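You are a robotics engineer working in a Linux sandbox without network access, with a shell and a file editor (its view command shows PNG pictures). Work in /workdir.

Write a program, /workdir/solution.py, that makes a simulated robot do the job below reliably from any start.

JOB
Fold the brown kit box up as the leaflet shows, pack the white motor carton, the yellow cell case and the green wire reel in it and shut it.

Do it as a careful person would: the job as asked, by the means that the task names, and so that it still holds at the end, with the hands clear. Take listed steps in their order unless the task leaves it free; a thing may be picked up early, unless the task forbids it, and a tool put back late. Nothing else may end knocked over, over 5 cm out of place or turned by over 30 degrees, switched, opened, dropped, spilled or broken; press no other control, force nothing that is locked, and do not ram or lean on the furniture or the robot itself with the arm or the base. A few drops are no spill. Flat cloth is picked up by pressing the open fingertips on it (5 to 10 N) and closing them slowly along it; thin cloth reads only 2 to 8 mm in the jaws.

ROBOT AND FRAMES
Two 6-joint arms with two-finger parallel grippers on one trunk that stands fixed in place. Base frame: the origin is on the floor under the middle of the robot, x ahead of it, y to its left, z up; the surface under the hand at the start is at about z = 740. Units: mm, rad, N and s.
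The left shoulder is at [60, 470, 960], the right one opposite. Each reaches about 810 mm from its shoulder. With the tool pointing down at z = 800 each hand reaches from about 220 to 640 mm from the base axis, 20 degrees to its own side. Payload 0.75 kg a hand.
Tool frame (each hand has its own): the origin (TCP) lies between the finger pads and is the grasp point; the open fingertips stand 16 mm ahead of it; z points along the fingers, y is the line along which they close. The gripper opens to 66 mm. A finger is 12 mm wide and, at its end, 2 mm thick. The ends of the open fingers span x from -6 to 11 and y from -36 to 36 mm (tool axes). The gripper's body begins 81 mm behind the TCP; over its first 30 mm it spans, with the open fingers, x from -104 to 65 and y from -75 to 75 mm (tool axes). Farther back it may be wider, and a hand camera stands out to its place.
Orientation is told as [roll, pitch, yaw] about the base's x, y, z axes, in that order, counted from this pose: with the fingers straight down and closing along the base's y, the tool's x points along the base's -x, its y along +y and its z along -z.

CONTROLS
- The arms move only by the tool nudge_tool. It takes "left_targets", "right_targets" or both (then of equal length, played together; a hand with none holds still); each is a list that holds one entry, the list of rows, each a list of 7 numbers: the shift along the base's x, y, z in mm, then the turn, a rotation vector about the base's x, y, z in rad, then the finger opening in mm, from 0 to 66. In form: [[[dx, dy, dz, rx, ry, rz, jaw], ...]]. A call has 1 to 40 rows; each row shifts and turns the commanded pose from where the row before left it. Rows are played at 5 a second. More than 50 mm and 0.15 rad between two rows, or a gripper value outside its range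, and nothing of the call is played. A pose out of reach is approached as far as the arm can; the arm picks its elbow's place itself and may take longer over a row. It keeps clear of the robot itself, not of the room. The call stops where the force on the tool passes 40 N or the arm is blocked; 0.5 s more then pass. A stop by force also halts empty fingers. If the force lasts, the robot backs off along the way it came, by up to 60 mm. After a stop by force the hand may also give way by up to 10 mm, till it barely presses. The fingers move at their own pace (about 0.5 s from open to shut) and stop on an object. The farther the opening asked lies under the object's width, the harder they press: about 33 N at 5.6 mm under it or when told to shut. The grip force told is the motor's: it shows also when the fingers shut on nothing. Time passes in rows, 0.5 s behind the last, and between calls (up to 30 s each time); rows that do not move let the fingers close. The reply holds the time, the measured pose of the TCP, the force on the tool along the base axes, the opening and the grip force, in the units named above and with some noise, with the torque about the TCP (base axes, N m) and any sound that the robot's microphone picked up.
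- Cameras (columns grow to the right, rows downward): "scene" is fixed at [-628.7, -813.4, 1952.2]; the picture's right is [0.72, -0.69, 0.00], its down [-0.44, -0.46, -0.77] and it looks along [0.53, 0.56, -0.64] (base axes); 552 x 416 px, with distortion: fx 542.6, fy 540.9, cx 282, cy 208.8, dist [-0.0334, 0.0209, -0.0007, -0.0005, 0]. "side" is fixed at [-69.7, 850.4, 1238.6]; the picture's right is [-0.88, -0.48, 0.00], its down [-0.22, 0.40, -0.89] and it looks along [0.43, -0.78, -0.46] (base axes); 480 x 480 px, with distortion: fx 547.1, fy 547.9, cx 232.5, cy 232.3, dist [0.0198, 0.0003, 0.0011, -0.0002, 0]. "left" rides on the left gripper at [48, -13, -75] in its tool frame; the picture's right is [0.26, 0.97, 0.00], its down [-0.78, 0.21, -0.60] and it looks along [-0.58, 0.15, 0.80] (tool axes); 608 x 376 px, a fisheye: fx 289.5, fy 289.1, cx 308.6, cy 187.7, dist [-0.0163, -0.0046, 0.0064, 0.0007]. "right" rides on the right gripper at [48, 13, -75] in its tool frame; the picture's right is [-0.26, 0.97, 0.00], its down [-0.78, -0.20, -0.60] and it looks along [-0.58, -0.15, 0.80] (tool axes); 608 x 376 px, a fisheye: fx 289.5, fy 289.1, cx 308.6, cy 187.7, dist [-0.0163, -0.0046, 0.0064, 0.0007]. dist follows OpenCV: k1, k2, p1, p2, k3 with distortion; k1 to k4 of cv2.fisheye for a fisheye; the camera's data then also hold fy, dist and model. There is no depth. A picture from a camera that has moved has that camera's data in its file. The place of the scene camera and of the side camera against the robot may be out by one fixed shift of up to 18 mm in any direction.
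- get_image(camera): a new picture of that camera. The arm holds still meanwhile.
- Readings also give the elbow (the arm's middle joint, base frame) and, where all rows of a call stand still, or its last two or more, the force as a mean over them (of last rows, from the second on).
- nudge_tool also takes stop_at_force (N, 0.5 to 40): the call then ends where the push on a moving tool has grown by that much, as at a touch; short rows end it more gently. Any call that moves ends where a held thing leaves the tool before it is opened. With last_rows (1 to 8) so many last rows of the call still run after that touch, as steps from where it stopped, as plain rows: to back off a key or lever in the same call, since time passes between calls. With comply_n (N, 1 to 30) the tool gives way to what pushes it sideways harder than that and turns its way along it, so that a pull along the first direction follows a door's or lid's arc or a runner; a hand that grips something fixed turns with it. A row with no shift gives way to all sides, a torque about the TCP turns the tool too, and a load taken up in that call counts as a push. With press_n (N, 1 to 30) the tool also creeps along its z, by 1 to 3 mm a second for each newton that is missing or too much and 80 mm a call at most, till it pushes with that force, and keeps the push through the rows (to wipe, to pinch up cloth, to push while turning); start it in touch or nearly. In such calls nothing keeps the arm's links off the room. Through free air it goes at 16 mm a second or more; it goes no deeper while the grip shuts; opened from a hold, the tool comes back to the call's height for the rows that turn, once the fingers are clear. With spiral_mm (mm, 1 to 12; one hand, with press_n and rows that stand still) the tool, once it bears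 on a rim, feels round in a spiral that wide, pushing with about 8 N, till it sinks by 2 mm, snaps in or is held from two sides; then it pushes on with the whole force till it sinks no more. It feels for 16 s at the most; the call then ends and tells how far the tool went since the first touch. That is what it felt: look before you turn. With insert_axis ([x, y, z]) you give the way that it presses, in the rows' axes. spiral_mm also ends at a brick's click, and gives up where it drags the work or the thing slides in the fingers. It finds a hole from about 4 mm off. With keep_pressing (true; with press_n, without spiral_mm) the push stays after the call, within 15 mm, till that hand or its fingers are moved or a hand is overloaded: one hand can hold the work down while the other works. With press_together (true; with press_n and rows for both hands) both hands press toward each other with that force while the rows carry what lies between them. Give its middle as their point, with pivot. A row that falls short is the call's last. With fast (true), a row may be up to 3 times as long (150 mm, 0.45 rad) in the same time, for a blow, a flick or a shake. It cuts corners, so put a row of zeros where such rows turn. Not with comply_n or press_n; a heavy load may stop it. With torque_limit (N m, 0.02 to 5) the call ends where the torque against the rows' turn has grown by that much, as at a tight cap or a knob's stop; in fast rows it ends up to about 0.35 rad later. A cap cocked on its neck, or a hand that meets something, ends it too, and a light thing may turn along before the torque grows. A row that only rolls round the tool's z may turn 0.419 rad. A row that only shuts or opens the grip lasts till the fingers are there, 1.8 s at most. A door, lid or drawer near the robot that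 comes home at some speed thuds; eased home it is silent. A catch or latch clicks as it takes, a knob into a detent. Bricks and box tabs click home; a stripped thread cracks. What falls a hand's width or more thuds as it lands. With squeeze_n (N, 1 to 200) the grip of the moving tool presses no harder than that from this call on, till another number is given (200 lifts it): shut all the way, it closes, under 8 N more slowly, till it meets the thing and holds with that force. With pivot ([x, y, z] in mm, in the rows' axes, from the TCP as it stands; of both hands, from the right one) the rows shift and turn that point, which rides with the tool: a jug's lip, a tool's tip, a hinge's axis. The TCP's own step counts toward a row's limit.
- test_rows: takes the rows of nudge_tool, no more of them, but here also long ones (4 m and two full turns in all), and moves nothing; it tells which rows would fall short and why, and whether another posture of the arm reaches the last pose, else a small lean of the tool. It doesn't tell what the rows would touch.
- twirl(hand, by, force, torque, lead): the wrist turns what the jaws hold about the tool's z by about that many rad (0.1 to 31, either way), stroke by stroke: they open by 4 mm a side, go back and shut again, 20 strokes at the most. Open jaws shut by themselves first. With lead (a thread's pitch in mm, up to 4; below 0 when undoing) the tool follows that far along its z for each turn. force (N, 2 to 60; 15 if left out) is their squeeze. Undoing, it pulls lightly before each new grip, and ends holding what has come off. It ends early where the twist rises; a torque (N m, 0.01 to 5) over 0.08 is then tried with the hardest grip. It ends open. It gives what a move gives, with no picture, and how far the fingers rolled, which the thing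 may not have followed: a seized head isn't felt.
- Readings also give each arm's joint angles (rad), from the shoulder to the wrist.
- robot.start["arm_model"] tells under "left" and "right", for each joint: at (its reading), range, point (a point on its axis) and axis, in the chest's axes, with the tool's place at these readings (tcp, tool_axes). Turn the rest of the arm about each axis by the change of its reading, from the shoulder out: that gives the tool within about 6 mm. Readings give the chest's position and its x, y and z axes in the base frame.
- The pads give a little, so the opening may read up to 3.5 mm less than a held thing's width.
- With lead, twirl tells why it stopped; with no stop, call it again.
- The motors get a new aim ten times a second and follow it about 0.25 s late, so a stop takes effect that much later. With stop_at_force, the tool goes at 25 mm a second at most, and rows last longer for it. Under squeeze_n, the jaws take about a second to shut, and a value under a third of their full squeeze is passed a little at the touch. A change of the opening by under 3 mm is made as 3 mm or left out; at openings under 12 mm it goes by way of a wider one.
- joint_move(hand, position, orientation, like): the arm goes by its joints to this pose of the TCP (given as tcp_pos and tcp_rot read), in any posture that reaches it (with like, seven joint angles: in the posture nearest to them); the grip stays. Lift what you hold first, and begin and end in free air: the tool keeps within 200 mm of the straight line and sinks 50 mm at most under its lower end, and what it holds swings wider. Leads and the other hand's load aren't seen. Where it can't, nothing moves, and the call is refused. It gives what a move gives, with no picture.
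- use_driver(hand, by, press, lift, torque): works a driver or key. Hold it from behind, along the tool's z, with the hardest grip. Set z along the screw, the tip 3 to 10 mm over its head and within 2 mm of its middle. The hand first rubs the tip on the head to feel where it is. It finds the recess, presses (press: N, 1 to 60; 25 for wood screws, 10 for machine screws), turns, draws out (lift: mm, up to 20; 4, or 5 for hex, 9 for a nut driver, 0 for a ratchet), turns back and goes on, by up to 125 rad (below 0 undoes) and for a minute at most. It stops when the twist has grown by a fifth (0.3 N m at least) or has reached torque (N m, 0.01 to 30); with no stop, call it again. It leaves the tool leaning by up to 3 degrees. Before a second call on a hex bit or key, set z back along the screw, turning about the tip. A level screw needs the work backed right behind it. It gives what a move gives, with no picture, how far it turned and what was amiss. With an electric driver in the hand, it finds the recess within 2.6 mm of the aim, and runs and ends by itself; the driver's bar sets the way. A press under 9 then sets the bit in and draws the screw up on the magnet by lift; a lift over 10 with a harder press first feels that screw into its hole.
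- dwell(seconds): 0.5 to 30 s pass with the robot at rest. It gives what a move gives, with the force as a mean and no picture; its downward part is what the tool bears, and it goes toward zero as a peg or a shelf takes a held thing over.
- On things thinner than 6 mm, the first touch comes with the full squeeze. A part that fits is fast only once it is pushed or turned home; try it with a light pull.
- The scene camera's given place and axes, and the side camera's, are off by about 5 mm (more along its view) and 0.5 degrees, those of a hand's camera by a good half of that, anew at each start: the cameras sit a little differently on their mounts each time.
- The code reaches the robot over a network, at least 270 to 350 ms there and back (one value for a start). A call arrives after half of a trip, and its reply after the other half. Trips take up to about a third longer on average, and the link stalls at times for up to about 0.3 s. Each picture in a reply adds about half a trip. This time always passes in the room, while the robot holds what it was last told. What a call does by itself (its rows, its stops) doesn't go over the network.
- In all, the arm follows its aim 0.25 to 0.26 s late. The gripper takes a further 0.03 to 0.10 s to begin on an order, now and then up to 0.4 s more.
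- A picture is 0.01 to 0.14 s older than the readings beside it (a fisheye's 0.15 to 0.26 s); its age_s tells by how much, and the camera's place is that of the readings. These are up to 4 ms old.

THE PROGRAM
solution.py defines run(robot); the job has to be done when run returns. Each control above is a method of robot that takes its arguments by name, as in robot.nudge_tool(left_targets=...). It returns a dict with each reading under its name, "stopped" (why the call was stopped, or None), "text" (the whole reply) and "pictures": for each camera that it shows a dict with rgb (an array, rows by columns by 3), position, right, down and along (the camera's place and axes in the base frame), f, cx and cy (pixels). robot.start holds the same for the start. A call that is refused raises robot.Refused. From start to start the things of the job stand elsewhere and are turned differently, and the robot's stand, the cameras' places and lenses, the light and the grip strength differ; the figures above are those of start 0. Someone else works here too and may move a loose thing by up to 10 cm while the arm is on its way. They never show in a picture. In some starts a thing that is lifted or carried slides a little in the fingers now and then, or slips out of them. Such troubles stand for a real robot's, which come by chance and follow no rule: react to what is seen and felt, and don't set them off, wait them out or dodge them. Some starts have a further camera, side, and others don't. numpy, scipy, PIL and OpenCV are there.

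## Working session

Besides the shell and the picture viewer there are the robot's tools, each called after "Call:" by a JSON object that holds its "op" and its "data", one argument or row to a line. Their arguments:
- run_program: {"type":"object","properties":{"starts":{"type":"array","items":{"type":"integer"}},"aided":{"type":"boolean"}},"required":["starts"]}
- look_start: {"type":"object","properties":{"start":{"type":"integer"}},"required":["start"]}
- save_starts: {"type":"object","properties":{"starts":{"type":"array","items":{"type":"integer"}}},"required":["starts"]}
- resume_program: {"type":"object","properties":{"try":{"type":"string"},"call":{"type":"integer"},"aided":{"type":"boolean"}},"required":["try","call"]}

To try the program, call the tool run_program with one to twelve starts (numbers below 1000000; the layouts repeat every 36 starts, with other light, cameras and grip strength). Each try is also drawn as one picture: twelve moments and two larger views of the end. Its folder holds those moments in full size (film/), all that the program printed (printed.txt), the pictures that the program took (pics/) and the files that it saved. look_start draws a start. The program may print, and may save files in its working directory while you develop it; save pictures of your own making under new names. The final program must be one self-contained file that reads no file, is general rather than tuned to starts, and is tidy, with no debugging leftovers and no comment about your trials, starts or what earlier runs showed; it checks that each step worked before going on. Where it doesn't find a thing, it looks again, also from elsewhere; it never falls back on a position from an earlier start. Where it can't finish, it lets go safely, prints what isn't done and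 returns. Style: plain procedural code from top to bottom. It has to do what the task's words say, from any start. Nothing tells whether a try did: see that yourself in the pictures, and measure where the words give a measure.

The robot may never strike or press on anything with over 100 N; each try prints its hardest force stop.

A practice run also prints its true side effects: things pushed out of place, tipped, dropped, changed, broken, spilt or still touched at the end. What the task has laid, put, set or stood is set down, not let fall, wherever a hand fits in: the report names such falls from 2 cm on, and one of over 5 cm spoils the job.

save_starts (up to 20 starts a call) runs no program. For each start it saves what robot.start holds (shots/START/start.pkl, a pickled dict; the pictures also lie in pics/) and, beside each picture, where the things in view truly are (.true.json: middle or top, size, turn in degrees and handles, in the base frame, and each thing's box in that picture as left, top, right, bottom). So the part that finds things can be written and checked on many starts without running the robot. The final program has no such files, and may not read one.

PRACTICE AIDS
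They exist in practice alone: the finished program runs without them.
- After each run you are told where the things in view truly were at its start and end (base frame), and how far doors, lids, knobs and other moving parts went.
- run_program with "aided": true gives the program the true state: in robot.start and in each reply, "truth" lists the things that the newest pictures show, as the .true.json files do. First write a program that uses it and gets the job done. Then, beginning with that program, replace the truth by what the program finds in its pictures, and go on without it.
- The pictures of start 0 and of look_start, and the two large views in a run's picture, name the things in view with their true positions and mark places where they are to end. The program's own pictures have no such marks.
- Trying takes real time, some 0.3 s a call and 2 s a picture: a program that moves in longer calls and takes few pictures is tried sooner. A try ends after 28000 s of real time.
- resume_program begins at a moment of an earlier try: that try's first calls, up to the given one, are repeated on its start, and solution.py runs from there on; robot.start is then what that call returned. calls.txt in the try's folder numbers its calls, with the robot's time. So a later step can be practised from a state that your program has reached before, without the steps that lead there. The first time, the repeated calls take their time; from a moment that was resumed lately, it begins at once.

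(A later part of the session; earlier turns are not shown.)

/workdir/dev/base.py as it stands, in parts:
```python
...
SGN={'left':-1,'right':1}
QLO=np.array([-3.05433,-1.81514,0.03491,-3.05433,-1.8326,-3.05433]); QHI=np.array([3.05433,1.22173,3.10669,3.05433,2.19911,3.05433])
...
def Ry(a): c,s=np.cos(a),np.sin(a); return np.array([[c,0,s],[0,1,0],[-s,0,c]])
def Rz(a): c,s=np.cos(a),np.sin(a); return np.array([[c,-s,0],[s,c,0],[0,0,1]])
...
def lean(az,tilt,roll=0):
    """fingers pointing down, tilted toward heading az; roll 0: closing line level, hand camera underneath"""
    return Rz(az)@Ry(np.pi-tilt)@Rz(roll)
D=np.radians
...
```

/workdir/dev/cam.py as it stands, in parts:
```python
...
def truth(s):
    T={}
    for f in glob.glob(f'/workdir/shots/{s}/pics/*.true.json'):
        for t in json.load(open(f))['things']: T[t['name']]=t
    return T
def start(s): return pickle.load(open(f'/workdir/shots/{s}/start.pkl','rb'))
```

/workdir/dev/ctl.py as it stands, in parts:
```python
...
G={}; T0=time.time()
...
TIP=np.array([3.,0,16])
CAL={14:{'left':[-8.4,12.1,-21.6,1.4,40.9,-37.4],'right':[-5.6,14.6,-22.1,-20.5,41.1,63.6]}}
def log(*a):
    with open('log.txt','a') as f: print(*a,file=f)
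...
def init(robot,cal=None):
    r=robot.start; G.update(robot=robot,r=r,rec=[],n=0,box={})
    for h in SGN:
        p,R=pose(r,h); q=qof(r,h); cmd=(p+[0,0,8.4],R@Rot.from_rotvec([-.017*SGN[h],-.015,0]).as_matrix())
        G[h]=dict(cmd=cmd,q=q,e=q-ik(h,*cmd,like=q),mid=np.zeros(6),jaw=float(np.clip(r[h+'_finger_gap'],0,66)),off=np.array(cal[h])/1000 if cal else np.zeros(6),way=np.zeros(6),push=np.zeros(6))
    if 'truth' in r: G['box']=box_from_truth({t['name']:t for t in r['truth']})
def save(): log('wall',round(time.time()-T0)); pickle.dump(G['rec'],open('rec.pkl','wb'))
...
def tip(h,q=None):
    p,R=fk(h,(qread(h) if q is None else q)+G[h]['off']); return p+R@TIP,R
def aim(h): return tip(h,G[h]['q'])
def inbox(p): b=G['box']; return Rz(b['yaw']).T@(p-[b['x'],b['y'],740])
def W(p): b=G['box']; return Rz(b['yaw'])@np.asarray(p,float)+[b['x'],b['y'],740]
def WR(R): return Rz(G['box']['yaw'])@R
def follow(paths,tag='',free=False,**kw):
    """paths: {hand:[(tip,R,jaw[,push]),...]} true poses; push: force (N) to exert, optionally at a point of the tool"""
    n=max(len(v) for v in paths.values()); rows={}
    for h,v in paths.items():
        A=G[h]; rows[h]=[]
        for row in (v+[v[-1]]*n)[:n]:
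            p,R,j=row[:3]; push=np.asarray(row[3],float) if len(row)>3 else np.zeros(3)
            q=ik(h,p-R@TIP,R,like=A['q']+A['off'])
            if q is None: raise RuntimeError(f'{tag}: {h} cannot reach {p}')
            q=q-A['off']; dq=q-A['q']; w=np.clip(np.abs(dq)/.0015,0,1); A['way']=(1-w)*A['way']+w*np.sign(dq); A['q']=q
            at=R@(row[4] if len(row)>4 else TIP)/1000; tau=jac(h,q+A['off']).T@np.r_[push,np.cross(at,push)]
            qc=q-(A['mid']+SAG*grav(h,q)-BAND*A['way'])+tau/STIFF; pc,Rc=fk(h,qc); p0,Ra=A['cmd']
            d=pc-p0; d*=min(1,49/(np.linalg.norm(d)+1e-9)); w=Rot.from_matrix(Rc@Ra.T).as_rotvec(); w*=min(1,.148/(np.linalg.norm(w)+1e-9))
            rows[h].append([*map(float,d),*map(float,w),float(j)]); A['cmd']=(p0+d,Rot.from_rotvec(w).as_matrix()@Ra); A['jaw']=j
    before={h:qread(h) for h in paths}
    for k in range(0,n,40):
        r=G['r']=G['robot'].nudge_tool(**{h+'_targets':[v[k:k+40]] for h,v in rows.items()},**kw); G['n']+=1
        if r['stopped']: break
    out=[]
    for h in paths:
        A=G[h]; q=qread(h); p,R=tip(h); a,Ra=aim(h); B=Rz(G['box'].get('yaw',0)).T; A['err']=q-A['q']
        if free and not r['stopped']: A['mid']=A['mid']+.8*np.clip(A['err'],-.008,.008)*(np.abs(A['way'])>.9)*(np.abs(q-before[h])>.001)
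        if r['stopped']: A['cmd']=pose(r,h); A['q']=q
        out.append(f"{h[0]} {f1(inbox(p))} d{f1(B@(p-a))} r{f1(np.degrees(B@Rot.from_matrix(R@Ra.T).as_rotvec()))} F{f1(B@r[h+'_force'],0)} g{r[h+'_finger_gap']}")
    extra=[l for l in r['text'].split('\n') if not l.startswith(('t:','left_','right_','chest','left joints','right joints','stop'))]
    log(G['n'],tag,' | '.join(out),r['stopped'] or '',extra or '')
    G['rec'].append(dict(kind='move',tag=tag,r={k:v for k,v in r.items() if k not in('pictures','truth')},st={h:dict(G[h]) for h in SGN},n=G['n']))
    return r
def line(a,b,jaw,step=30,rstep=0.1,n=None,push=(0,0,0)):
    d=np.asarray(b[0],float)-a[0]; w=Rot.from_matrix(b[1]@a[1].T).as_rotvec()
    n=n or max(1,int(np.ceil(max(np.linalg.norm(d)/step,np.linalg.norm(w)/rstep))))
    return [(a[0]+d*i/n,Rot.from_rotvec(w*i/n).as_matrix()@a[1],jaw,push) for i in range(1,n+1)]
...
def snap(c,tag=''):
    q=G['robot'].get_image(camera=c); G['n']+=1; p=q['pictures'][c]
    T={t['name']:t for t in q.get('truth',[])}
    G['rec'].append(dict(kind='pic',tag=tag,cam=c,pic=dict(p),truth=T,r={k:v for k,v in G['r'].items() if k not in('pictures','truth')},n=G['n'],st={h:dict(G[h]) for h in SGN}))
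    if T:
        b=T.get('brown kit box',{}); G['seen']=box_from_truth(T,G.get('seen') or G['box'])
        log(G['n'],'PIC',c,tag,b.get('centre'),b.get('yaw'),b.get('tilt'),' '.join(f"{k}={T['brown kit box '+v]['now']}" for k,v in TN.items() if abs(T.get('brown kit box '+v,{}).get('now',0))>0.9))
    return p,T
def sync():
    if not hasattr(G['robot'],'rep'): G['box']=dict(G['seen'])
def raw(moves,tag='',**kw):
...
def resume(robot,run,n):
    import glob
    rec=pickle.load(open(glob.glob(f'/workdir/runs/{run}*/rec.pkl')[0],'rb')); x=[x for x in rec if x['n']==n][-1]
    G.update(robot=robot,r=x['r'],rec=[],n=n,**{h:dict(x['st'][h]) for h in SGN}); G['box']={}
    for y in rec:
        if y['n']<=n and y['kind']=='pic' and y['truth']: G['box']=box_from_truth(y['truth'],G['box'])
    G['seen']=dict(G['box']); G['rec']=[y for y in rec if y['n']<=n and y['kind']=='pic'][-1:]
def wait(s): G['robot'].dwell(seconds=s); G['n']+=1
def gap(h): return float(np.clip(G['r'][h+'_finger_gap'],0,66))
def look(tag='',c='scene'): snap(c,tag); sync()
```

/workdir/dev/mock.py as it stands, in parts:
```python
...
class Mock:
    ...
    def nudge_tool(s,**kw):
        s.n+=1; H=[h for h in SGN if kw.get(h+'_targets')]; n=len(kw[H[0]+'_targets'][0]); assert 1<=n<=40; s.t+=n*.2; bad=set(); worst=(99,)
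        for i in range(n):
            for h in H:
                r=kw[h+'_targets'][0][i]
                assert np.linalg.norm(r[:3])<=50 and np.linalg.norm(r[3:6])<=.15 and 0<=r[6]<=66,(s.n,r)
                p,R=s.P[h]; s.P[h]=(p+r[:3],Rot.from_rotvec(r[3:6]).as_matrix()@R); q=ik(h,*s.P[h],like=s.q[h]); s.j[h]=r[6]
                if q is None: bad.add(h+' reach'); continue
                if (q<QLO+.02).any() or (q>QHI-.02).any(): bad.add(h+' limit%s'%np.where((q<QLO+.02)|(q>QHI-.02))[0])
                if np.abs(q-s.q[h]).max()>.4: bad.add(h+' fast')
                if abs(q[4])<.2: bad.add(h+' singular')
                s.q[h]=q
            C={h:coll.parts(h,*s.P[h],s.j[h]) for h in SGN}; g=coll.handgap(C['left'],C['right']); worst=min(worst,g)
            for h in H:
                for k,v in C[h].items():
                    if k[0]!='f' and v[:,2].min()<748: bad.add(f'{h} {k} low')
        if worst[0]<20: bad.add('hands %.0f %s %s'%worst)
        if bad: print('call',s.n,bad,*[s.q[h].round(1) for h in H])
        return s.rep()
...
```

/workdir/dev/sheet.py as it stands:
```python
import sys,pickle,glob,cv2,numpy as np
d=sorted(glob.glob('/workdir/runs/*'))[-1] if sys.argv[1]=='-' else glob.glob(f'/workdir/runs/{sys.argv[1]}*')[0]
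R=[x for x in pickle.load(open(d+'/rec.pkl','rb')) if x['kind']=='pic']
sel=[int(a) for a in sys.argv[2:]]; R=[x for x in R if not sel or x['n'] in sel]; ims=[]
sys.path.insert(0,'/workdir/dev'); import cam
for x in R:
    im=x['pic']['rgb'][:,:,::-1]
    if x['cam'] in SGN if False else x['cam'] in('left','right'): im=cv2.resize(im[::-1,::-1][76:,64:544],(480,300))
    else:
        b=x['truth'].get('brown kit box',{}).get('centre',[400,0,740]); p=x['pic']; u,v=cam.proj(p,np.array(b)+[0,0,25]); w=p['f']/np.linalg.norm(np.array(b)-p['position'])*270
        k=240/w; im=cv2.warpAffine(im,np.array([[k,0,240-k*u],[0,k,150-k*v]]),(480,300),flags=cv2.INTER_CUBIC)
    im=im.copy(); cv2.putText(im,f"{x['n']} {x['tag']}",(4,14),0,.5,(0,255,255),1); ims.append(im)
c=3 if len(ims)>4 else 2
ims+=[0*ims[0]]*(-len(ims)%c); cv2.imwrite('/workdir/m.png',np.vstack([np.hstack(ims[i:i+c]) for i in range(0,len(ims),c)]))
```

View /workdir/start0/pics/000_scene.png

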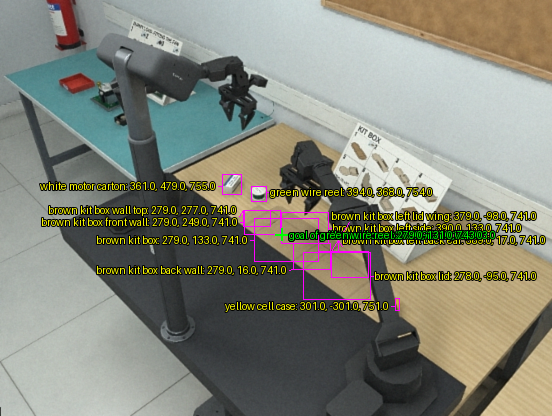

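```bash
cd /workdir; sed -i "s/if not hasattr(G\['robot'\],'rep'):/if type(G['robot']).__name__!='Mock':/" dev/ctl.py
cat > dev/prim.py <<'E'
from ctl import *
# name: hand, hinge point, outward azimuth, length, hand heading in the flap's frame
FLAPS={'side+':('left',(86.5,-30),0,49,90),'side-':('left',(-86.5,-45),180,49,-90),
       'wing+':('right',(82,240),0,39,-90),'wing-':('right',(-82,240),180,39,90),
       'flap':('right',(0,313.5),90,40,90),'inner':('left',(0,-144),-90,48.5,-90)}
def ang(n):
    b=G['box']; return np.degrees(b.get(n,0)+(b.get('top',0)+b.get('front',0) if n=='inner' else 0))
def travel(h,p,R,jaw,z=840,tag='go'):
    a=aim(h); z=max(z,p[2]); v=[]; way=[a]
    if a[0][2]<z-5: way.append((np.r_[a[0][:2],z],a[1]))
    way+=[(np.r_[p[:2],z],R)]
    if p[2]<z-1: way.append((p,R))
    for i in range(1,len(way)): v+=line(way[i-1],way[i],jaw if i>1 or a[0][2]>=z-5 else G[h]['jaw'],step=40,rstep=.12)
    follow({h:v+v[-1:]},tag,True)
def flap_tools(name):
    h,hinge,out,L,az=FLAPS[name]; B=Rz(D(out)); H=np.array([*hinge,1.5]); base=lean(D(az),D(8))
    def row(c,phi,jaw,push=0,g=0):
        R=B@Ry(-D(phi))@base; inner=TIP-R.T@B@Ry(-D(phi))@[g/2,0,0]
        return (W(H+B@np.array([c[0],0,c[1]])),WR(R),jaw,(0,0,-push),inner)
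    def rooted(d,g,phi,jaw,push=14,z=1.5): return row((-d+g/2*np.cos(D(phi)),z+g/2*np.sin(D(phi))),phi,jaw,push,g)
    return h,L,row,rooted
def pinch(name,d=8,top=28):
    h,L,row,rooted=flap_tools(name); g=L+d; g0=min(66,g+10); e=(g0-g)/2
    a=rooted(d+e,g0,-2.5,g0,0,z=22); travel(h,a[0],a[1],g0)
    follow({h:[rooted(d+e,g0,-2.5,g0,0,z) for z in(14,8,4)]+[rooted(d+e,g0,-2.5,g0,p) for p in(4,9,14,14)]},'down')
    follow({h:[rooted(d,g,-2.5,0)]*3},'pinch',squeeze_n=10)
    follow({h:[rooted(d,g-p/20,p,0) for p in np.r_[np.linspace(0,top,9),top]]},'roll'); look(name+' 1')
    follow({h:[rooted(d+e,g0,top,g0)]*2+[rooted(d+e,g0,p,g0,8) for p in np.linspace(top,0,5)[1:]]},'back'); look(name+' rest')
def lever(name,top=44,d=3):
    h,L,row,rooted=flap_tools(name); t=D(ang(name)); g=L*np.cos(t)+d; g0=G[h]['jaw']; e=(g0-g)/2
    follow({h:[rooted(d+e,g0,0,g0,3)]*3+[rooted(d,g,0,0,3)]*4+[rooted(d,g,0,0,10)]*2},'jam',squeeze_n=12)
    follow({h:[rooted(d,g-p/20,p,0,10) for p in np.r_[np.linspace(0,top,11),top]]},'lever'); look(name+' 2')
    follow({h:[rooted(d,g,p,0,6) for p in np.linspace(top,12,6)[1:]]+[rooted(d+6,60,12,60,0,z=3)]*2+[rooted(d+6,60,0,60,0,z=6)]*2},'back'); look(name+' rest')
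def face(name,phi=-15,top=50,hold=1,umax=22):
    h,L,row,rooted=flap_tools(name); t0=ang(name); u=min(umax,(L*np.sin(D(t0))-1)/np.cos(D(phi)))
    def on(t,phi,jaw=None,extra=0,push=0,lift=0):
        rel=D(t-phi); g=u/np.tan(rel)+3/np.sin(rel); c=np.array([np.cos(D(phi)),np.sin(D(phi))]); f=np.array([c[1],-c[0]])
        E=L*np.array([np.cos(D(t)),np.sin(D(t))])+1.5*np.array([np.sin(D(t)),-np.cos(D(t))])
        return row(E+u*f-g/2*c+[0,lift],phi,min(66,g+extra) if jaw is None else jaw,push)
    a=on(t0,phi,extra=16); follow({h:line(aim(h),a,G[h]['jaw'],n=3)+[a]*2},'set',squeeze_n=200)
    follow({h:[on(t0,phi,extra=6)]+[on(t,phi,push=2) for t in np.linspace(t0,phi+72,6)]+[on(phi+90,phi,0,push=2)]*3},'face'); look(name+' 3')
    follow({h:[on(90+p,p,0,push=3) for p in np.r_[np.linspace(phi,top,12),top]]},'over'); look(name+' 4'); wait(hold)
    follow({h:[on(90+p,p,0,push=1) for p in np.linspace(top,-12,10)]+[on(78,-12,30)]*2+[on(78,-12,30,lift=z) for z in(20,45)]},'back'); look(name+' rest')
E
cat > solution.py <<'E'
import sys; sys.path.insert(0,'/workdir/dev')
from prim import *
def run(robot):
    resume(robot,'018',7) if robot.start['t']>0 else init(robot,CAL[14])
    try: main()
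    finally: save()
def main():
    travel('right',np.array([330,-330,900.]),lean(D(45),0),66)
    for n in('side+','side-'): pinch(n); lever(n); face(n)
    travel('left',np.array([330,330,900.]),lean(D(-45),0),66)
    for n in('wing+','wing-','flap'): pinch(n); lever(n); face(n)
E
python dev/mock.py 14 018 7; python - <<'E'
import sys; sys.path.insert(0,'/workdir/dev')
import cam,json
T=cam.truth(14)
for k in ('brown kit box','brown kit box lid','brown kit box inner wall','brown kit box lid flap','white motor carton','green wire reel','yellow cell case'): print(T.get(k))
print(list(T))
E
```

```text
{'name': 'brown kit box', 'centre': [398.0, -18.0, 741.0], 'size': [173.0, 183.0, 3.0], 'yaw': 173.0, 'tilt': 0, 'foot_top_z': [740.0, 743.0], 'box': [96, -12, 251, 159]}
{'name': 'brown kit box lid', 'centre': [372.0, -244.0, 741.0], 'moves': 'turns', 'axis': [-0.99, 0.11, 0.0], 'pivot': [382.0, -158.0, 741.0], 'now': 0.0, 'shut_open': [90.0, 0.0], 'box': [-8, -39, 128, 139]}
{'name': 'brown kit box inner wall', 'centre': [418.0, 153.0, 741.0], 'handles': [[420.0, 168.0, 741.0]], 'moves': 'turns', 'axis': [0.99, -0.11, 0.0], 'pivot': [415.0, 128.0, 741.0], 'now': 0.0, 'shut_open': [90.0, 0.0], 'box': [253, 51, 323, 170]}
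None
{'name': 'white motor carton', 'centre': [512.0, 276.0, 755.0], 'size': [78.0, 36.0, 30.0], 'yaw': -154.0, 'tilt': 0, 'foot_top_z': [740.0, 770.0], 'box': [336, 163, 369, 219]}
{'name': 'green wire reel', 'centre': [361.0, 366.0, 754.0], 'size': [54.0, 54.0, 28.0], 'yaw': 20.0, 'tilt': 0, 'foot_top_z': [740.0, 768.0], 'box': [421, 93, 465, 139]}
{'name': 'yellow cell case', 'centre': [334.0, -409.0, 751.0], 'size': [74.0, 42.0, 22.0], 'yaw': -22.0, 'tilt': 0, 'foot_top_z': [740.0, 762.0]}
['brown kit box', 'white motor carton', 'brown kit box inside', 'yellow cell case', 'green wire reel', 'brown kit box back wall', 'brown kit box right back ear', 'brown kit box right front ear', 'brown kit box inner wall', 'brown kit box wall top', 'brown kit box front wall', 'brown kit box lid', 'brown kit box right lid wing', 'brown kit box right side', 'brown kit box left back ear', 'brown kit box left lid wing']Traceback (most recent call last):
  File "/workdir/dev/mock.py", line 40, in <module>
    m=Mock(st,T); runpy.run_path('/workdir/solution.py')['run'](m); print('ok',m.n,'calls',m.t)
                  ~~~~~~~~~~~~~~~~~~~~~~~~~~~~~~~~~~~~~~~~~~~~~^^^
  File "/workdir/solution.py", line 5, in run
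    try: main()
         ~~~~^^
  File "/workdir/solution.py", line 9, in main
    for n in('side+','side-'): pinch(n); lever(n); face(n)
                                                   ~~~~^^^
  File "/workdir/dev/prim.py", line 40, in face
    a=on(t0,phi,extra=16); follow({h:line(aim(h),a,G[h]['jaw'],n=3)+[a]*2},'set',squeeze_n=200)
                           ~~~~~~^^^^^^^^^^^^^^^^^^^^^^^^^^^^^^^^^^^^^^^^^^^^^^^^^^^^^^^^^^^^^^
  File "/workdir/dev/ctl.py", line 32, in follow
    if q is None: raise RuntimeError(f'{tag}: {h} cannot reach {p}')
                  ^^^^^^^^^^^^^^^^^^^^^^^^^^^^^^^^^^^^^^^^^^^^^^^^^^
RuntimeError: set: left cannot reach [520.78  93.01 742.  ]
```

```bash
cd /workdir; python - <<'E'
import re
s=open('dev/ctl.py').read()
s=s.replace("def look(tag='',c='scene'): snap(c,tag); sync()","""def look(tag='',c='scene',**expect):
    snap(c,tag); sync()
    if type(G['robot']).__name__=='Mock': G['box'].update({k:D(v) for k,v in expect.items()})""")
open('dev/ctl.py','w').write(s)
s=open('dev/prim.py').read()
s=s.replace("[1:]]},'back'); look(name+' rest')\ndef lever","[1:]]},'back'); look(name+' rest',**{name:14})\ndef lever")
s=s.replace("]*2},'back'); look(name+' rest')\ndef face","]*2},'back'); look(name+' rest',**{name:27})\ndef face")
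s=s.replace("(20,45)]},'back'); look(name+' rest')","(20,45)]},'back'); look(name+' rest',**{name:78})")
s=s.replace("(-86.5,-45)","(-86.5,-60)")
open('dev/prim.py','w').write(s)
E
python dev/mock.py 14 018 7
```

```text
call 32 {'left fast'} [ 0.7  0.9  1.1  0.1  1.  -0.9]
call 34 {'left limit[1]'} [ 0.6  1.2  0.5  0.3  1.5 -1. ]
call 35 {'left limit[1]'} [ 0.6  1.   0.8  0.3  1.4 -1. ]
call 40 {'left fast'} [ 0.6  0.9  0.8  0.2  1.4 -0.9]
call 42 {'left fast'} [ 0.5 -0.1  2.2 -0.   1.  -0.3]
call 55 {'right fast'} [ 1.   0.3  2.3 -0.6  0.2 -0.1]
call 68 {'right fast'} [ 0.5  0.8  1.5  0.2  0.8 -1.2]
call 71 {'right fast'} [ 0.8  0.6  2.  -2.   0.4  1. ]
call 73 {'right fast'} [ 0.5  0.8  1.4  0.2  0.9 -1.2]
call 78 {'right fast'} [ 0.9  0.6  2.1 -2.1  0.6  1.2]
call 81 {'right fast'} [ 0.5  0.7  1.3  0.3  1.2 -1.2]
ok 102 calls 117.39999999999998
```

```bash
cd /workdir; python - <<'E'
s=open('solution.py').read()
s=s.replace("for n in('side+','side-'): pinch(n); lever(n); face(n)","for n,p in(('side+',-15),('side-',-2)): pinch(n); lever(n); face(n,p)")
s=s.replace("for n in('wing+','wing-','flap'): pinch(n); lever(n); face(n)","for n,p in(('wing+',-15),('wing-',-6),('flap',-15)): pinch(n); lever(n); face(n,p)")
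open('solution.py','w').write(s)
E
python dev/mock.py 14 018 7
```

```text
call 32 {'left fast'} [ 0.7  0.9  1.1  0.1  1.  -0.9]
call 40 {'left fast'} [ 0.6  0.9  0.8  0.2  1.4 -0.9]
call 42 {'left fast'} [ 0.5 -0.1  2.2 -0.   1.  -0.3]
call 55 {'right fast'} [ 1.   0.3  2.3 -0.6  0.2 -0.1]
call 68 {'right fast'} [ 0.5  0.8  1.5  0.2  0.8 -1.2]
call 71 {'right fast'} [ 0.8  0.6  2.  -2.   0.4  1. ]
call 73 {'right fast'} [ 0.5  0.8  1.4  0.2  0.9 -1.2]
call 78 {'right fast'} [ 0.9  0.6  2.1 -2.1  0.6  1.2]
call 81 {'right fast'} [ 0.5  0.7  1.3  0.3  1.2 -1.2]
ok 102 calls 117.39999999999998
```

Call:
{"op": "resume_program", "data": {
  "try": "018_start14",
  "call": 7,
  "aided": true
}}

```text
start 14: the program crashed; ended at 94 s after 34 calls; force stops 0; side effects: none; picture: runs/022_start14/film.png
truly, at the start (base frame, mm): brown kit box middle [398.0, -18.0, 741.0], turned 173.0 degrees; white motor carton middle [512.0, 276.0, 755.0], turned -154.0 degrees; brown kit box inside top [398.0, -20.0, 743.0], turned 173.0 degrees; yellow cell case middle [334.0, -409.0, 751.0], turned -22.0 degrees; green wire reel middle [361.0, 366.0, 754.0], turned 20.0 degrees; brown kit box back wall middle [385.0, -133.0, 741.0], turned to -0.0 degrees (shut 90.0, open 0.0); brown kit box right back ear middle [274.0, -120.0, 741.0], turned to 0.0 degrees (shut 90.0, open 0.0); brown kit box right front ear middle [301.0, 111.0, 741.0], turned to -0.0 degrees (shut 90.0, open 0.0); brown kit box inner wall middle [418.0, 153.0, 741.0], turned to 0.0 degrees (shut 90.0, open 0.0); brown kit box wall top middle [415.0, 125.0, 741.0], turned to -0.0 degrees (shut 90.0, open 0.0); brown kit box front wall middle [411.0, 98.0, 741.0], turned to -0.0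 degrees (shut 90.0, open 0.0); brown kit box lid middle [372.0, -244.0, 741.0], turned to 0.0 degrees (shut 90.0, open 0.0); brown kit box right lid wing middle [271.0, -235.0, 741.0], turned to 0.0 degrees (shut 90.0, open 0.0); brown kit box right side middle [288.0, -5.0, 741.0], turned to 0.0 degrees (shut 90.0, open 0.0); brown kit box left back ear middle [495.0, -146.0, 741.0], turned to 0.0 degrees (shut 90.0, open 0.0); brown kit box left lid wing middle [472.0, -259.0, 741.0], turned to 0.0 degrees (shut 90.0, open 0.0)
truly, at the end (base frame, mm): brown kit box middle [456.0, 54.0, 742.0], turned -174.0 degrees; white motor carton middle [537.0, 292.0, 755.0], turned -143.0 degrees; brown kit box inside top [456.0, 53.0, 743.0], turned -174.0 degrees; yellow cell case middle [334.0, -409.0, 751.0], turned -22.0 degrees; green wire reel middle [361.0, 366.0, 754.0], turned 20.0 degrees; brown kit box right side middle [361.0, 44.0, 764.0], turned to 67.3 degrees (shut 90.0, open 0.0); brown kit box right front ear middle [348.0, 161.0, 764.0], turned to 0.1 degrees (shut 90.0, open 0.0); brown kit box front wall middle [444.0, 170.0, 742.0], turned to 0.1 degrees (shut 90.0, open 0.0); brown kit box wall top middle [441.0, 198.0, 742.0], turned to 0.2 degrees (shut 90.0, open 0.0); brown kit box right back ear middle [373.0, -71.0, 764.0], turned to -0.0 degrees (shut 90.0, open 0.0); brown kit box back wall middle [468.0, -61.0, 742.0], turned to -0.0 degrees (shut 90.0, open 0.0); brown kit box inner wall middle [438.0, 225.0, 742.0], turned to 0.0 degrees (shut 90.0, open 0.0); brown kit box left side middle [567.0, 66.0, 742.0], turned to 1.2 degrees (shut 90.0, open 0.0); brown kit box left front ear middle [554.0, 183.0, 742.0], turned to 0.3 degrees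 (shut 90.0, open 0.0); brown kit box left back ear middle [579.0, -49.0, 742.0], turned to 0.2 degrees (shut 90.0, open 0.0); brown kit box right lid wing middle [380.0, -186.0, 742.0], turned to 0.4 degrees (shut 90.0, open 0.0)
truly, parts that move: brown kit box back wall turns from 90 (shut) to 0 (open) degrees: -0 at the start, -0.3 to 0.1 on the way, -0 at the end; brown kit box right back ear turns from 90 (shut) to 0 (open) degrees: 0 at the start, 0 to 0 on the way, -0 at the end; brown kit box right front ear turns from 90 (shut) to 0 (open) degrees: -0 at the start, -0 to 0.1 on the way, 0.1 at the end; brown kit box inner wall turns from 90 (shut) to 0 (open) degrees: 0 at the start, 0 to 0 on the way, 0 at the end; brown kit box wall top turns from 90 (shut) to 0 (open) degrees: -0 at the start, -0 to 0.2 on the way, 0.2 at the end; brown kit box front wall turns from 90 (shut) to 0 (open) degrees: -0 at the start, -0 to 0.3 on the way, 0.1 at the end; brown kit box lid turns from 90 (shut) to 0 (open) degrees: 0 at the start, -0.1 to 0 on the way, -0 at the end; brown kit box right lid wing turns from 90 (shut) to 0 (open) degrees: 0 at the start, 0 to 0.5 on the way, 0.4 at the end
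Traceback (most recent call last):
  File "solution.py", line 5, in run
    try: main()
         ~~~~^^
  File "solution.py", line 9, in main
    for n,p in(('side+',-15),('side-',-2)): pinch(n); lever(n); face(n,p)
                                                                ~~~~^^^^^
  File "/workdir/dev/prim.py", line 41, in face
    follow({h:[on(t0,phi,extra=6)]+[on(t,phi,push=2) for t in np.linspace(t0,phi+72,6)]+[on(phi+90,phi,0,push=2)]*3},'face'); look(name+' 3')
    ~~~~~~^^^^^^^^^^^^^^^^^^^^^^^^^^^^^^^^^^^^^^^^^^^^^^^^^^^^^^^^^^^^^^^^^^^^^^^^^^^^^^^^^^^^^^^^^^^^^^^^^^^^^^^^^^^^^^^^^^
  File "/workdir/dev/ctl.py", line 32, in follow
    if q is None: raise RuntimeError(f'{tag}: {h} cannot reach {p}')
                  ^^^^^^^^^^^^^^^^^^^^^^^^^^^^^^^^^^^^^^^^^^^^^^^^^^
RuntimeError: face: left cannot reach [577.94 127.75 752.85]
```

```bash
cd /workdir; cat runs/022_start14/log.txt; python dev/sheet.py - 
```

```text
8 go r [53.4 380.6 161.4] d[-0.8 0.5 1.4] r[0.2 -0.0 -0.2] F[-7 -4 -3] g65.7  
9 go l [108.8 -31.5 21.6] d[1.9 -1.5 -0.4] r[-0.2 0.1 -0.3] F[-2 2 4] g66.1  
10 down l [109.5 -32.2 -0.0] d[2.5 -2.2 -1.6] r[-0.6 -0.6 0.4] F[8 -12 26] g65.0  
11 pinch l [106.7 -32.1 0.3] d[-0.3 -2.1 -1.5] r[-0.5 -0.3 0.3] F[-1 -3 16] g58.1  
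12 roll l [98.1 -33.9 7.6] d[-4.9 -3.9 -8.4] r[-0.6 0.2 -0.3] F[1 -4 9] g24.7  
13 PIC scene side+ 1 [378.0, 52.0, 741.0] -179.0 0 side+=6.1
14 back l [107.3 -28.9 1.9] d[0.3 1.1 -1.1] r[-0.0 -0.6 0.6] F[-2 4 2] g65.4  
15 PIC scene side+ rest [386.0, 46.0, 741.0] -179.0 0 side+=6.1
16 jam l [108.5 -27.2 2.2] d[-0.9 2.8 -0.8] r[-0.2 -0.4 0.1] F[2 -3 15] g39.5  
17 lever l [98.9 -29.2 20.0] d[-2.4 0.8 -0.2] r[0.5 0.6 -0.5] F[7 -7 14] g39.1  
18 PIC scene side+ 2 [394.0, 45.0, 741.0] -178.0 0 side+=49.5
19 back l [105.2 -26.6 8.2] d[-2.3 3.4 0.7] r[0.6 -0.1 0.5] F[-5 8 -5] g60.4  
20 PIC scene side+ rest [408.0, 43.0, 741.0] -177.0 0 side+=17.5
21 set l [115.6 -27.8 4.7] d[-0.9 2.2 -0.0] r[-0.0 -0.0 -0.3] F[1 -1 12] g44.1  
22 face l [94.7 -28.9 36.1] d[-0.8 1.1 1.0] r[-0.2 0.0 -0.0] F[1 -0 -5] g7.6  
23 PIC scene side+ 3 [426.0, 50.0, 748.0] -175.0 3 side+=46.1 side-=1.7
24 over l [53.5 -29.8 30.7] d[-6.4 0.2 6.8] r[0.9 0.7 0.4] F[8 -10 9] g6.5  
25 PIC scene side+ 4 [447.0, 54.0, 741.0] -173.0 0 side+=118.4 side-=1.2
27 back l [72.8 -30.5 30.3] d[-20.9 -0.5 -50.2] r[-0.1 -61.5 -2.1] F[9 -10 8] g6.1  ['left hand out of reach, approached as far as the arm can: row 1 (row 1: joint 2 at its end (1 is at the shoulder); short by 20.0 mm and 0.035 rad)']
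28 PIC scene side+ rest [447.0, 54.0, 741.0] -173.0 0 side+=119.3 side-=1.2
29 go l [68.2 -35.1 41.5] d[175.2 24.9 19.5] r[-0.8 -47.7 -1.7] F[15 -13 4] g66.1  ['left hand out of reach, approached as far as the arm can: row 2 (row 2: joint 2 at its end (1 is at the shoulder); short by 34.0 mm and 0.052 rad)']
30 down l [64.6 -37.7 36.0] d[171.5 22.3 34.5] r[-0.3 -47.3 -1.5] F[-1 1 3] g66.1  ['left hand out of reach, approached as far as the arm can: row 2 (row 2: joint 2 at its end (1 is at the shoulder); short by 7.0 mm and 0.0 rad)']
31 pinch l [65.5 -39.0 35.3] d[172.5 21.0 33.6] r[-0.7 -47.6 -1.4] F[12 -10 4] g37.2  
32 roll l [80.1 -32.5 41.7] d[183.1 27.5 25.7] r[-0.5 -49.8 -1.8] F[-9 10 -4] g0.8  
33 PIC scene side- 1 [456.0, 54.0, 742.0] -174.0 0 side+=67.3 side-=1.2
34 back l [64.6 -34.1 44.4] d[171.6 25.9 41.4] r[0.1 -46.5 -1.5] F[13 -13 3] g65.4  
35 PIC scene side- rest [456.0, 54.0, 742.0] -174.0 0 side+=67.3 side-=1.2
36 jam l [58.8 -30.0 58.1] d[168.3 30.0 55.1] r[1.5 -45.9 -2.0] F[1 -1 4] g0.0  ['left hand out of reach, approached as far as the arm can: row 8 (row 8: joint 2 at its end (1 is at the shoulder); short by 7.0 mm and 0.017 rad)']
37 lever l [83.5 -30.9 47.3] d[184.9 29.1 27.0] r[-1.2 -50.8 -1.9] F[-7 10 -3] g0.0  
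38 PIC scene side- 2 [456.0, 54.0, 742.0] -174.0 0 side+=67.3 side-=1.2
39 back l [59.8 -27.2 69.8] d[167.3 32.8 62.3] r[1.9 -45.4 -1.9] F[13 -12 1] g59.7  
40 PIC scene side- rest [456.0, 54.0, 742.0] -174.0 0 side+=67.3 side-=1.2
41 set l [56.7 -26.0 75.2] d[165.1 34.0 73.3] r[3.2 -44.4 -2.2] F[19 -17 5] g65.7  
wall 26
```

View /workdir/m.png

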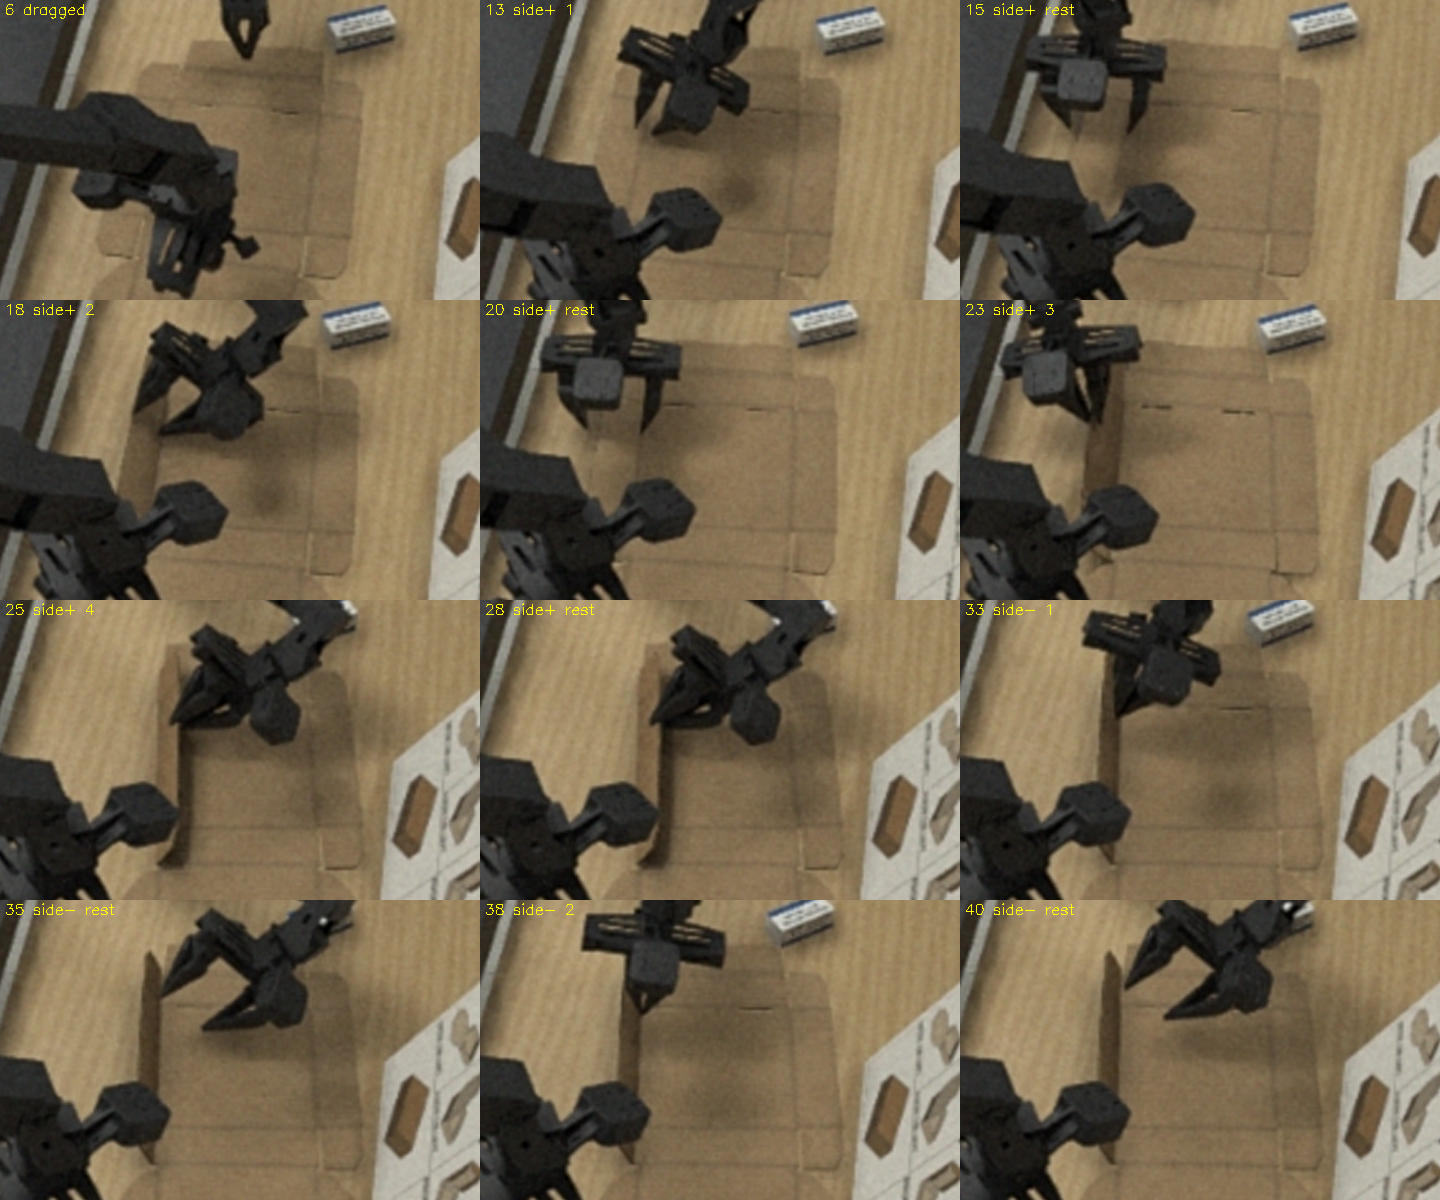

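```bash
cd /workdir; python - <<'E'
s=open('dev/ctl.py').read()
s=s.replace("            q=q-A['off']; dq=","            if ((q-A['off']<QLO+.01)|(q-A['off']>QHI-.03)).any(): raise RuntimeError(f'{tag}: {h} joint limit {q} at {p}')\n            q=q-A['off']; dq=")
s=s.replace("        if r['stopped']: break\n","        if 'out of reach' in r['text']: r['stopped']='short'\n        if r['stopped']: break\n")
open('dev/ctl.py','w').write(s)
s=open('dev/mock.py').read()
s=s.replace("s.j[h]=r[6]\n","s.j[h]=r[6] if r[6] or not getattr(s,'fake',0) else s.fake\n")
open('dev/mock.py','w').write(s)
E
cat > dev/prim.py <<'E'
from ctl import *
# name: hand, hinge point, outward azimuth, length, hand heading in the flap's frame
FLAPS={'side+':('left',(86.5,-55),0,49,90),'side-':('left',(-86.5,-55),180,49,-90),
       'wing+':('right',(82,255),0,39,-90),'wing-':('right',(-82,255),180,39,90),
       'flap':('right',(0,313.5),90,40,90),'inner':('left',(0,-144),-90,48.5,-90)}
def fake(g):
    if type(G['robot']).__name__=='Mock': G['robot'].fake=g
def travel(h,p,R,jaw,z=840,tag='go'):
    a=aim(h); z=max(z,p[2]); v=[]; way=[a]
    if a[0][2]<z-5: way.append((np.r_[a[0][:2],z],a[1]))
    way+=[(np.r_[p[:2],z],R)]
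    if p[2]<z-1: way.append((p,R))
    for i in range(1,len(way)): v+=line(way[i-1],way[i],jaw if i>1 or a[0][2]>=z-5 else G[h]['jaw'],step=35,rstep=.11)
    follow({h:v+v[-1:]},tag,True)
def drag(x,y,yaw):
    b=G['box']; P={'left':((0,-110),lean(D(100),D(10),D(90))),'right':((0,200),lean(D(-100),D(10),D(-90)))}
    at=lambda h,z,f=0:(W([*P[h][0],z]),WR(P[h][1]),0,(0,0,-f))
    for h in P: travel(h,*at(h,25)[:3])
    follow({h:[at(h,z) for z in(14,7)]+[at(h,3,f) for f in(3,7,7)] for h in P},'press'); v={h:[] for h in P}; a=np.array([b['x'],b['y'],b['yaw']]); d=np.array([x,y,yaw])-a; d[2]=(d[2]+np.pi)%(2*np.pi)-np.pi
    for k in np.r_[np.linspace(0,1,11)[1:],1]:
        b['x'],b['y'],b['yaw']=a+k*d
        for h in P: v[h].append(at(h,3,7))
    follow(v,'drag'); follow({h:[at(h,z) for z in(3,12,40,70)] for h in P},'up')
def park(h): travel(h,np.array([330,-SGN[h]*380,900.]),lean(SGN[h]*D(45),0),66)
def cs(a): return np.array([np.cos(D(a)),np.sin(D(a))])
def raise_flap(name,plan=((0,9,-2.5,22),(8,5,-1,48),(26,4,-1,48),(38,4,-1,45)),hold=1,peek=True):
    h,hinge,out,L,az=FLAPS[name]; B=Rz(D(out)); H=np.array([*hinge,1.5]); base=lean(D(az),D(8))
    def row(x,z,g,phi,jaw,push=0):
        """inner fingertip at x,z; fingers g apart"""
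        T=B@Ry(-D(phi)); R=T@base
        return (W(H+B@[x,0,z]+T@[g/2,0,0]),WR(R),jaw,(0,0,-push),TIP-R.T@T@[g/2,0,0])
    def inner():
        p=B.T@(inbox(tip(h)[0])-H); c=B.T@WR(np.eye(3)).T@tip(h)[1][:,1]; return (p-np.sign(c[0])*c*gap(h)/2)[[0,2]]
    root=0
    for k,(rest,d,tilt,roll) in enumerate(plan):
        g=L*cs(rest)[0]+d; g0=min(66,g+12); e=(g0-g)/2; x=root-d-e; fake(g if rest<35 else 3)
        if k==0: travel(h,*row(x,20,g0,tilt,g0)[:3])
        follow({h:[row(x,z,g0,tilt,g0) for z in((12,7,4) if k==0 else(6,6,4))]+[row(x,1.5,g0,tilt,g0,p) for p in(4,9,12,12)]},'down')
        follow({h:[row(x,1.5,g0,tilt,0,12)]*4},'pinch',squeeze_n=10 if k<2 else 14); g=gap(h); x=inner()[0]
        flat=g<12; roll=min(roll,45) if flat else roll
        follow({h:[row(x,1.5,3 if flat else g,p,0,4 if flat else 12) for p in np.r_[np.linspace(tilt,roll,int(roll/5)+3)[1:],roll]]},'roll',**(dict(squeeze_n=200) if flat else {}))
        if peek: snap('scene',f'{name} {k}')
        g=gap(h); x,z=inner()
        if flat:
            wait(hold); follow({h:[row(x,1.5,3,p,0,2) for p in np.linspace(roll,-5,9)[1:]]+[row(x-12,4,30,-5,30)]*2+[row(x-12+z*.15,z,30,-5,30) for z in(25,60)]},'back'); break
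        over=g-L*cs(rest+4)[0]; root=x+(over/cs(roll)[0] if over>0 else over*cs(roll)[0]); log('  root',round(root,1),'over',round(over,1),'z',round(z,1))
        back=max(0,.6*(roll+rest)-7-rest)
        follow({h:[row(x,1.5,g,p,0,8) for p in np.linspace(roll,back,int(roll/9)+2)[1:]]+[row(x,3,g,back,0)]+[row(x-5,5,g+10,back,min(66,g+10))]*2},'back')
        if peek: snap('scene',f'{name} rest')
    look(name+' rest',**{name:75})
E
cat > solution.py <<'E'
import sys; sys.path.insert(0,'/workdir/dev')
from prim import *
def run(robot):
    resume(robot,'018',7) if robot.start['t']>0 else init(robot,CAL[14])
    try: main()
    finally: save()
def main():
    drag(380,80,np.pi); park('right'); look()
    for n in('side+','side-'): raise_flap(n)
    park('left')
    for n in('wing+','wing-','flap'): raise_flap(n)
E
python dev/mock.py 14 018 7
```

```text
call 51 {'left fast'} [ 0.7  0.7  1.5 -0.   0.6 -0.8]
call 58 {'left fast'} [ 0.6  0.7  1.2  0.2  1.2 -1. ]
call 96 {'right fast'} [ 0.8  0.6  2.1 -2.   0.5  1. ]
call 98 {'right fast'} [ 0.7  0.5  1.8 -0.2  0.4 -0.8]
call 102 {'right fast', 'right rail low'} [ 0.8  0.6  2.1 -2.   0.5  1.1]
call 104 {'right fast'} [ 0.6  0.6  1.7  0.   0.5 -1. ]
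call 108 {'right fast'} [ 0.8  0.7  2.  -2.   0.4  1. ]
call 111 {'right fast'} [ 0.6  0.6  1.4  0.2  1.1 -1.1]
ok 138 calls 152.80000000000015
```

Call:
{"op": "resume_program", "data": {
  "try": "018_start14",
  "call": 7,
  "aided": true
}}

```text
start 14: the program ran to its end; ended at 296 s after 108 calls; force stops 0; side effects: kit box flap is still touched; picture: runs/023_start14/film.png
truly, at the start (base frame, mm): brown kit box middle [398.0, -18.0, 741.0], turned 173.0 degrees; white motor carton middle [512.0, 276.0, 755.0], turned -154.0 degrees; brown kit box inside top [398.0, -20.0, 743.0], turned 173.0 degrees; yellow cell case middle [334.0, -409.0, 751.0], turned -22.0 degrees; green wire reel middle [361.0, 366.0, 754.0], turned 20.0 degrees; brown kit box back wall middle [385.0, -133.0, 741.0], turned to -0.0 degrees (shut 90.0, open 0.0); brown kit box right back ear middle [274.0, -120.0, 741.0], turned to 0.0 degrees (shut 90.0, open 0.0); brown kit box right front ear middle [301.0, 111.0, 741.0], turned to -0.0 degrees (shut 90.0, open 0.0); brown kit box inner wall middle [418.0, 153.0, 741.0], turned to 0.0 degrees (shut 90.0, open 0.0); brown kit box wall top middle [415.0, 125.0, 741.0], turned to -0.0 degrees (shut 90.0, open 0.0); brown kit box front wall middle [411.0, 98.0, 741.0], turned to -0.0 degrees (shut 90.0, open 0.0); brown kit box lid middle [372.0, -244.0, 741.0], turned to 0.0 degrees (shut 90.0, open 0.0); brown kit box right lid wing middle [271.0, -235.0, 741.0], turned to 0.0 degrees (shut 90.0, open 0.0); brown kit box right side middle [288.0, -5.0, 741.0], turned to 0.0 degrees (shut 90.0, open 0.0); brown kit box left back ear middle [495.0, -146.0, 741.0], turned to 0.0 degrees (shut 90.0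, open 0.0); brown kit box left lid wing middle [472.0, -259.0, 741.0], turned to 0.0 degrees (shut 90.0, open 0.0)
truly, at the end (base frame, mm): brown kit box middle [387.0, 93.0, 742.0], turned -175.0 degrees; white motor carton middle [513.0, 283.0, 755.0], turned -162.0 degrees; brown kit box inside top [387.0, 92.0, 743.0], turned -175.0 degrees; yellow cell case middle [334.0, -409.0, 751.0], turned -22.0 degrees; green wire reel middle [361.0, 366.0, 754.0], turned 20.0 degrees; brown kit box lid flap middle [416.0, -223.0, 762.0], turned to 78.9 degrees (shut 90.0, open 0.0); brown kit box lid middle [408.0, -133.0, 742.0], turned to 0.1 degrees (shut 90.0, open 0.0); brown kit box right lid wing middle [320.0, -144.0, 760.0], turned to 71.2 degrees (shut 90.0, open 0.0); brown kit box left lid wing middle [509.0, -127.0, 742.0], turned to 0.2 degrees (shut 90.0, open 0.0); brown kit box back wall middle [398.0, -22.0, 741.0], turned to 0.0 degrees (shut 90.0, open 0.0); brown kit box inner wall middle [371.0, 264.0, 742.0], turned to -0.0 degrees (shut 90.0, open 0.0); brown kit box right back ear middle [287.0, -32.0, 742.0], turned to 0.0 degrees (shut 90.0, open 0.0); brown kit box wall top middle [374.0, 237.0, 742.0], turned to 0.1 degrees (shut 90.0, open 0.0); brown kit box left back ear middle [508.0, -12.0, 743.0], turned to 0.3 degrees (shut 90.0, open 0.0); brown kit box front wall middle [377.0, 209.0, 742.0], turned to -0.0 degrees (shut 90.0, open 0.0); brown kit box right front ear middle [266.0, 200.0, 742.0], turned to 0.2 degrees (shut 90.0, open 0.0)
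truly, parts that move: brown kit box back wall turns from 90 (shut) to 0 (open) degrees: -0 at the start, -0.2 to -0 on the way, 0 at the end; brown kit box right back ear turns from 90 (shut) to 0 (open) degrees: 0 at the start, 0 to 0.1 on the way, 0 at the end; brown kit box right front ear turns from 90 (shut) to 0 (open) degrees: -0 at the start, -0 to 0.3 on the way, 0.2 at the end; brown kit box inner wall turns from 90 (shut) to 0 (open) degrees: 0 at the start, 0 to 0 on the way, -0 at the end; brown kit box wall top turns from 90 (shut) to 0 (open) degrees: -0 at the start, -0 to 0.2 on the way, 0.1 at the end; brown kit box front wall turns from 90 (shut) to 0 (open) degrees: -0 at the start, -0 to 0.2 on the way, -0 at the end; brown kit box lid turns from 90 (shut) to 0 (open) degrees: 0 at the start, -0.1 to 0.2 on the way, 0.1 at the end; brown kit box right lid wing turns from 90 (shut) to 0 (open) degrees: 0 at the start, 0 to 133.4 on the way, 71.2 at the end
```

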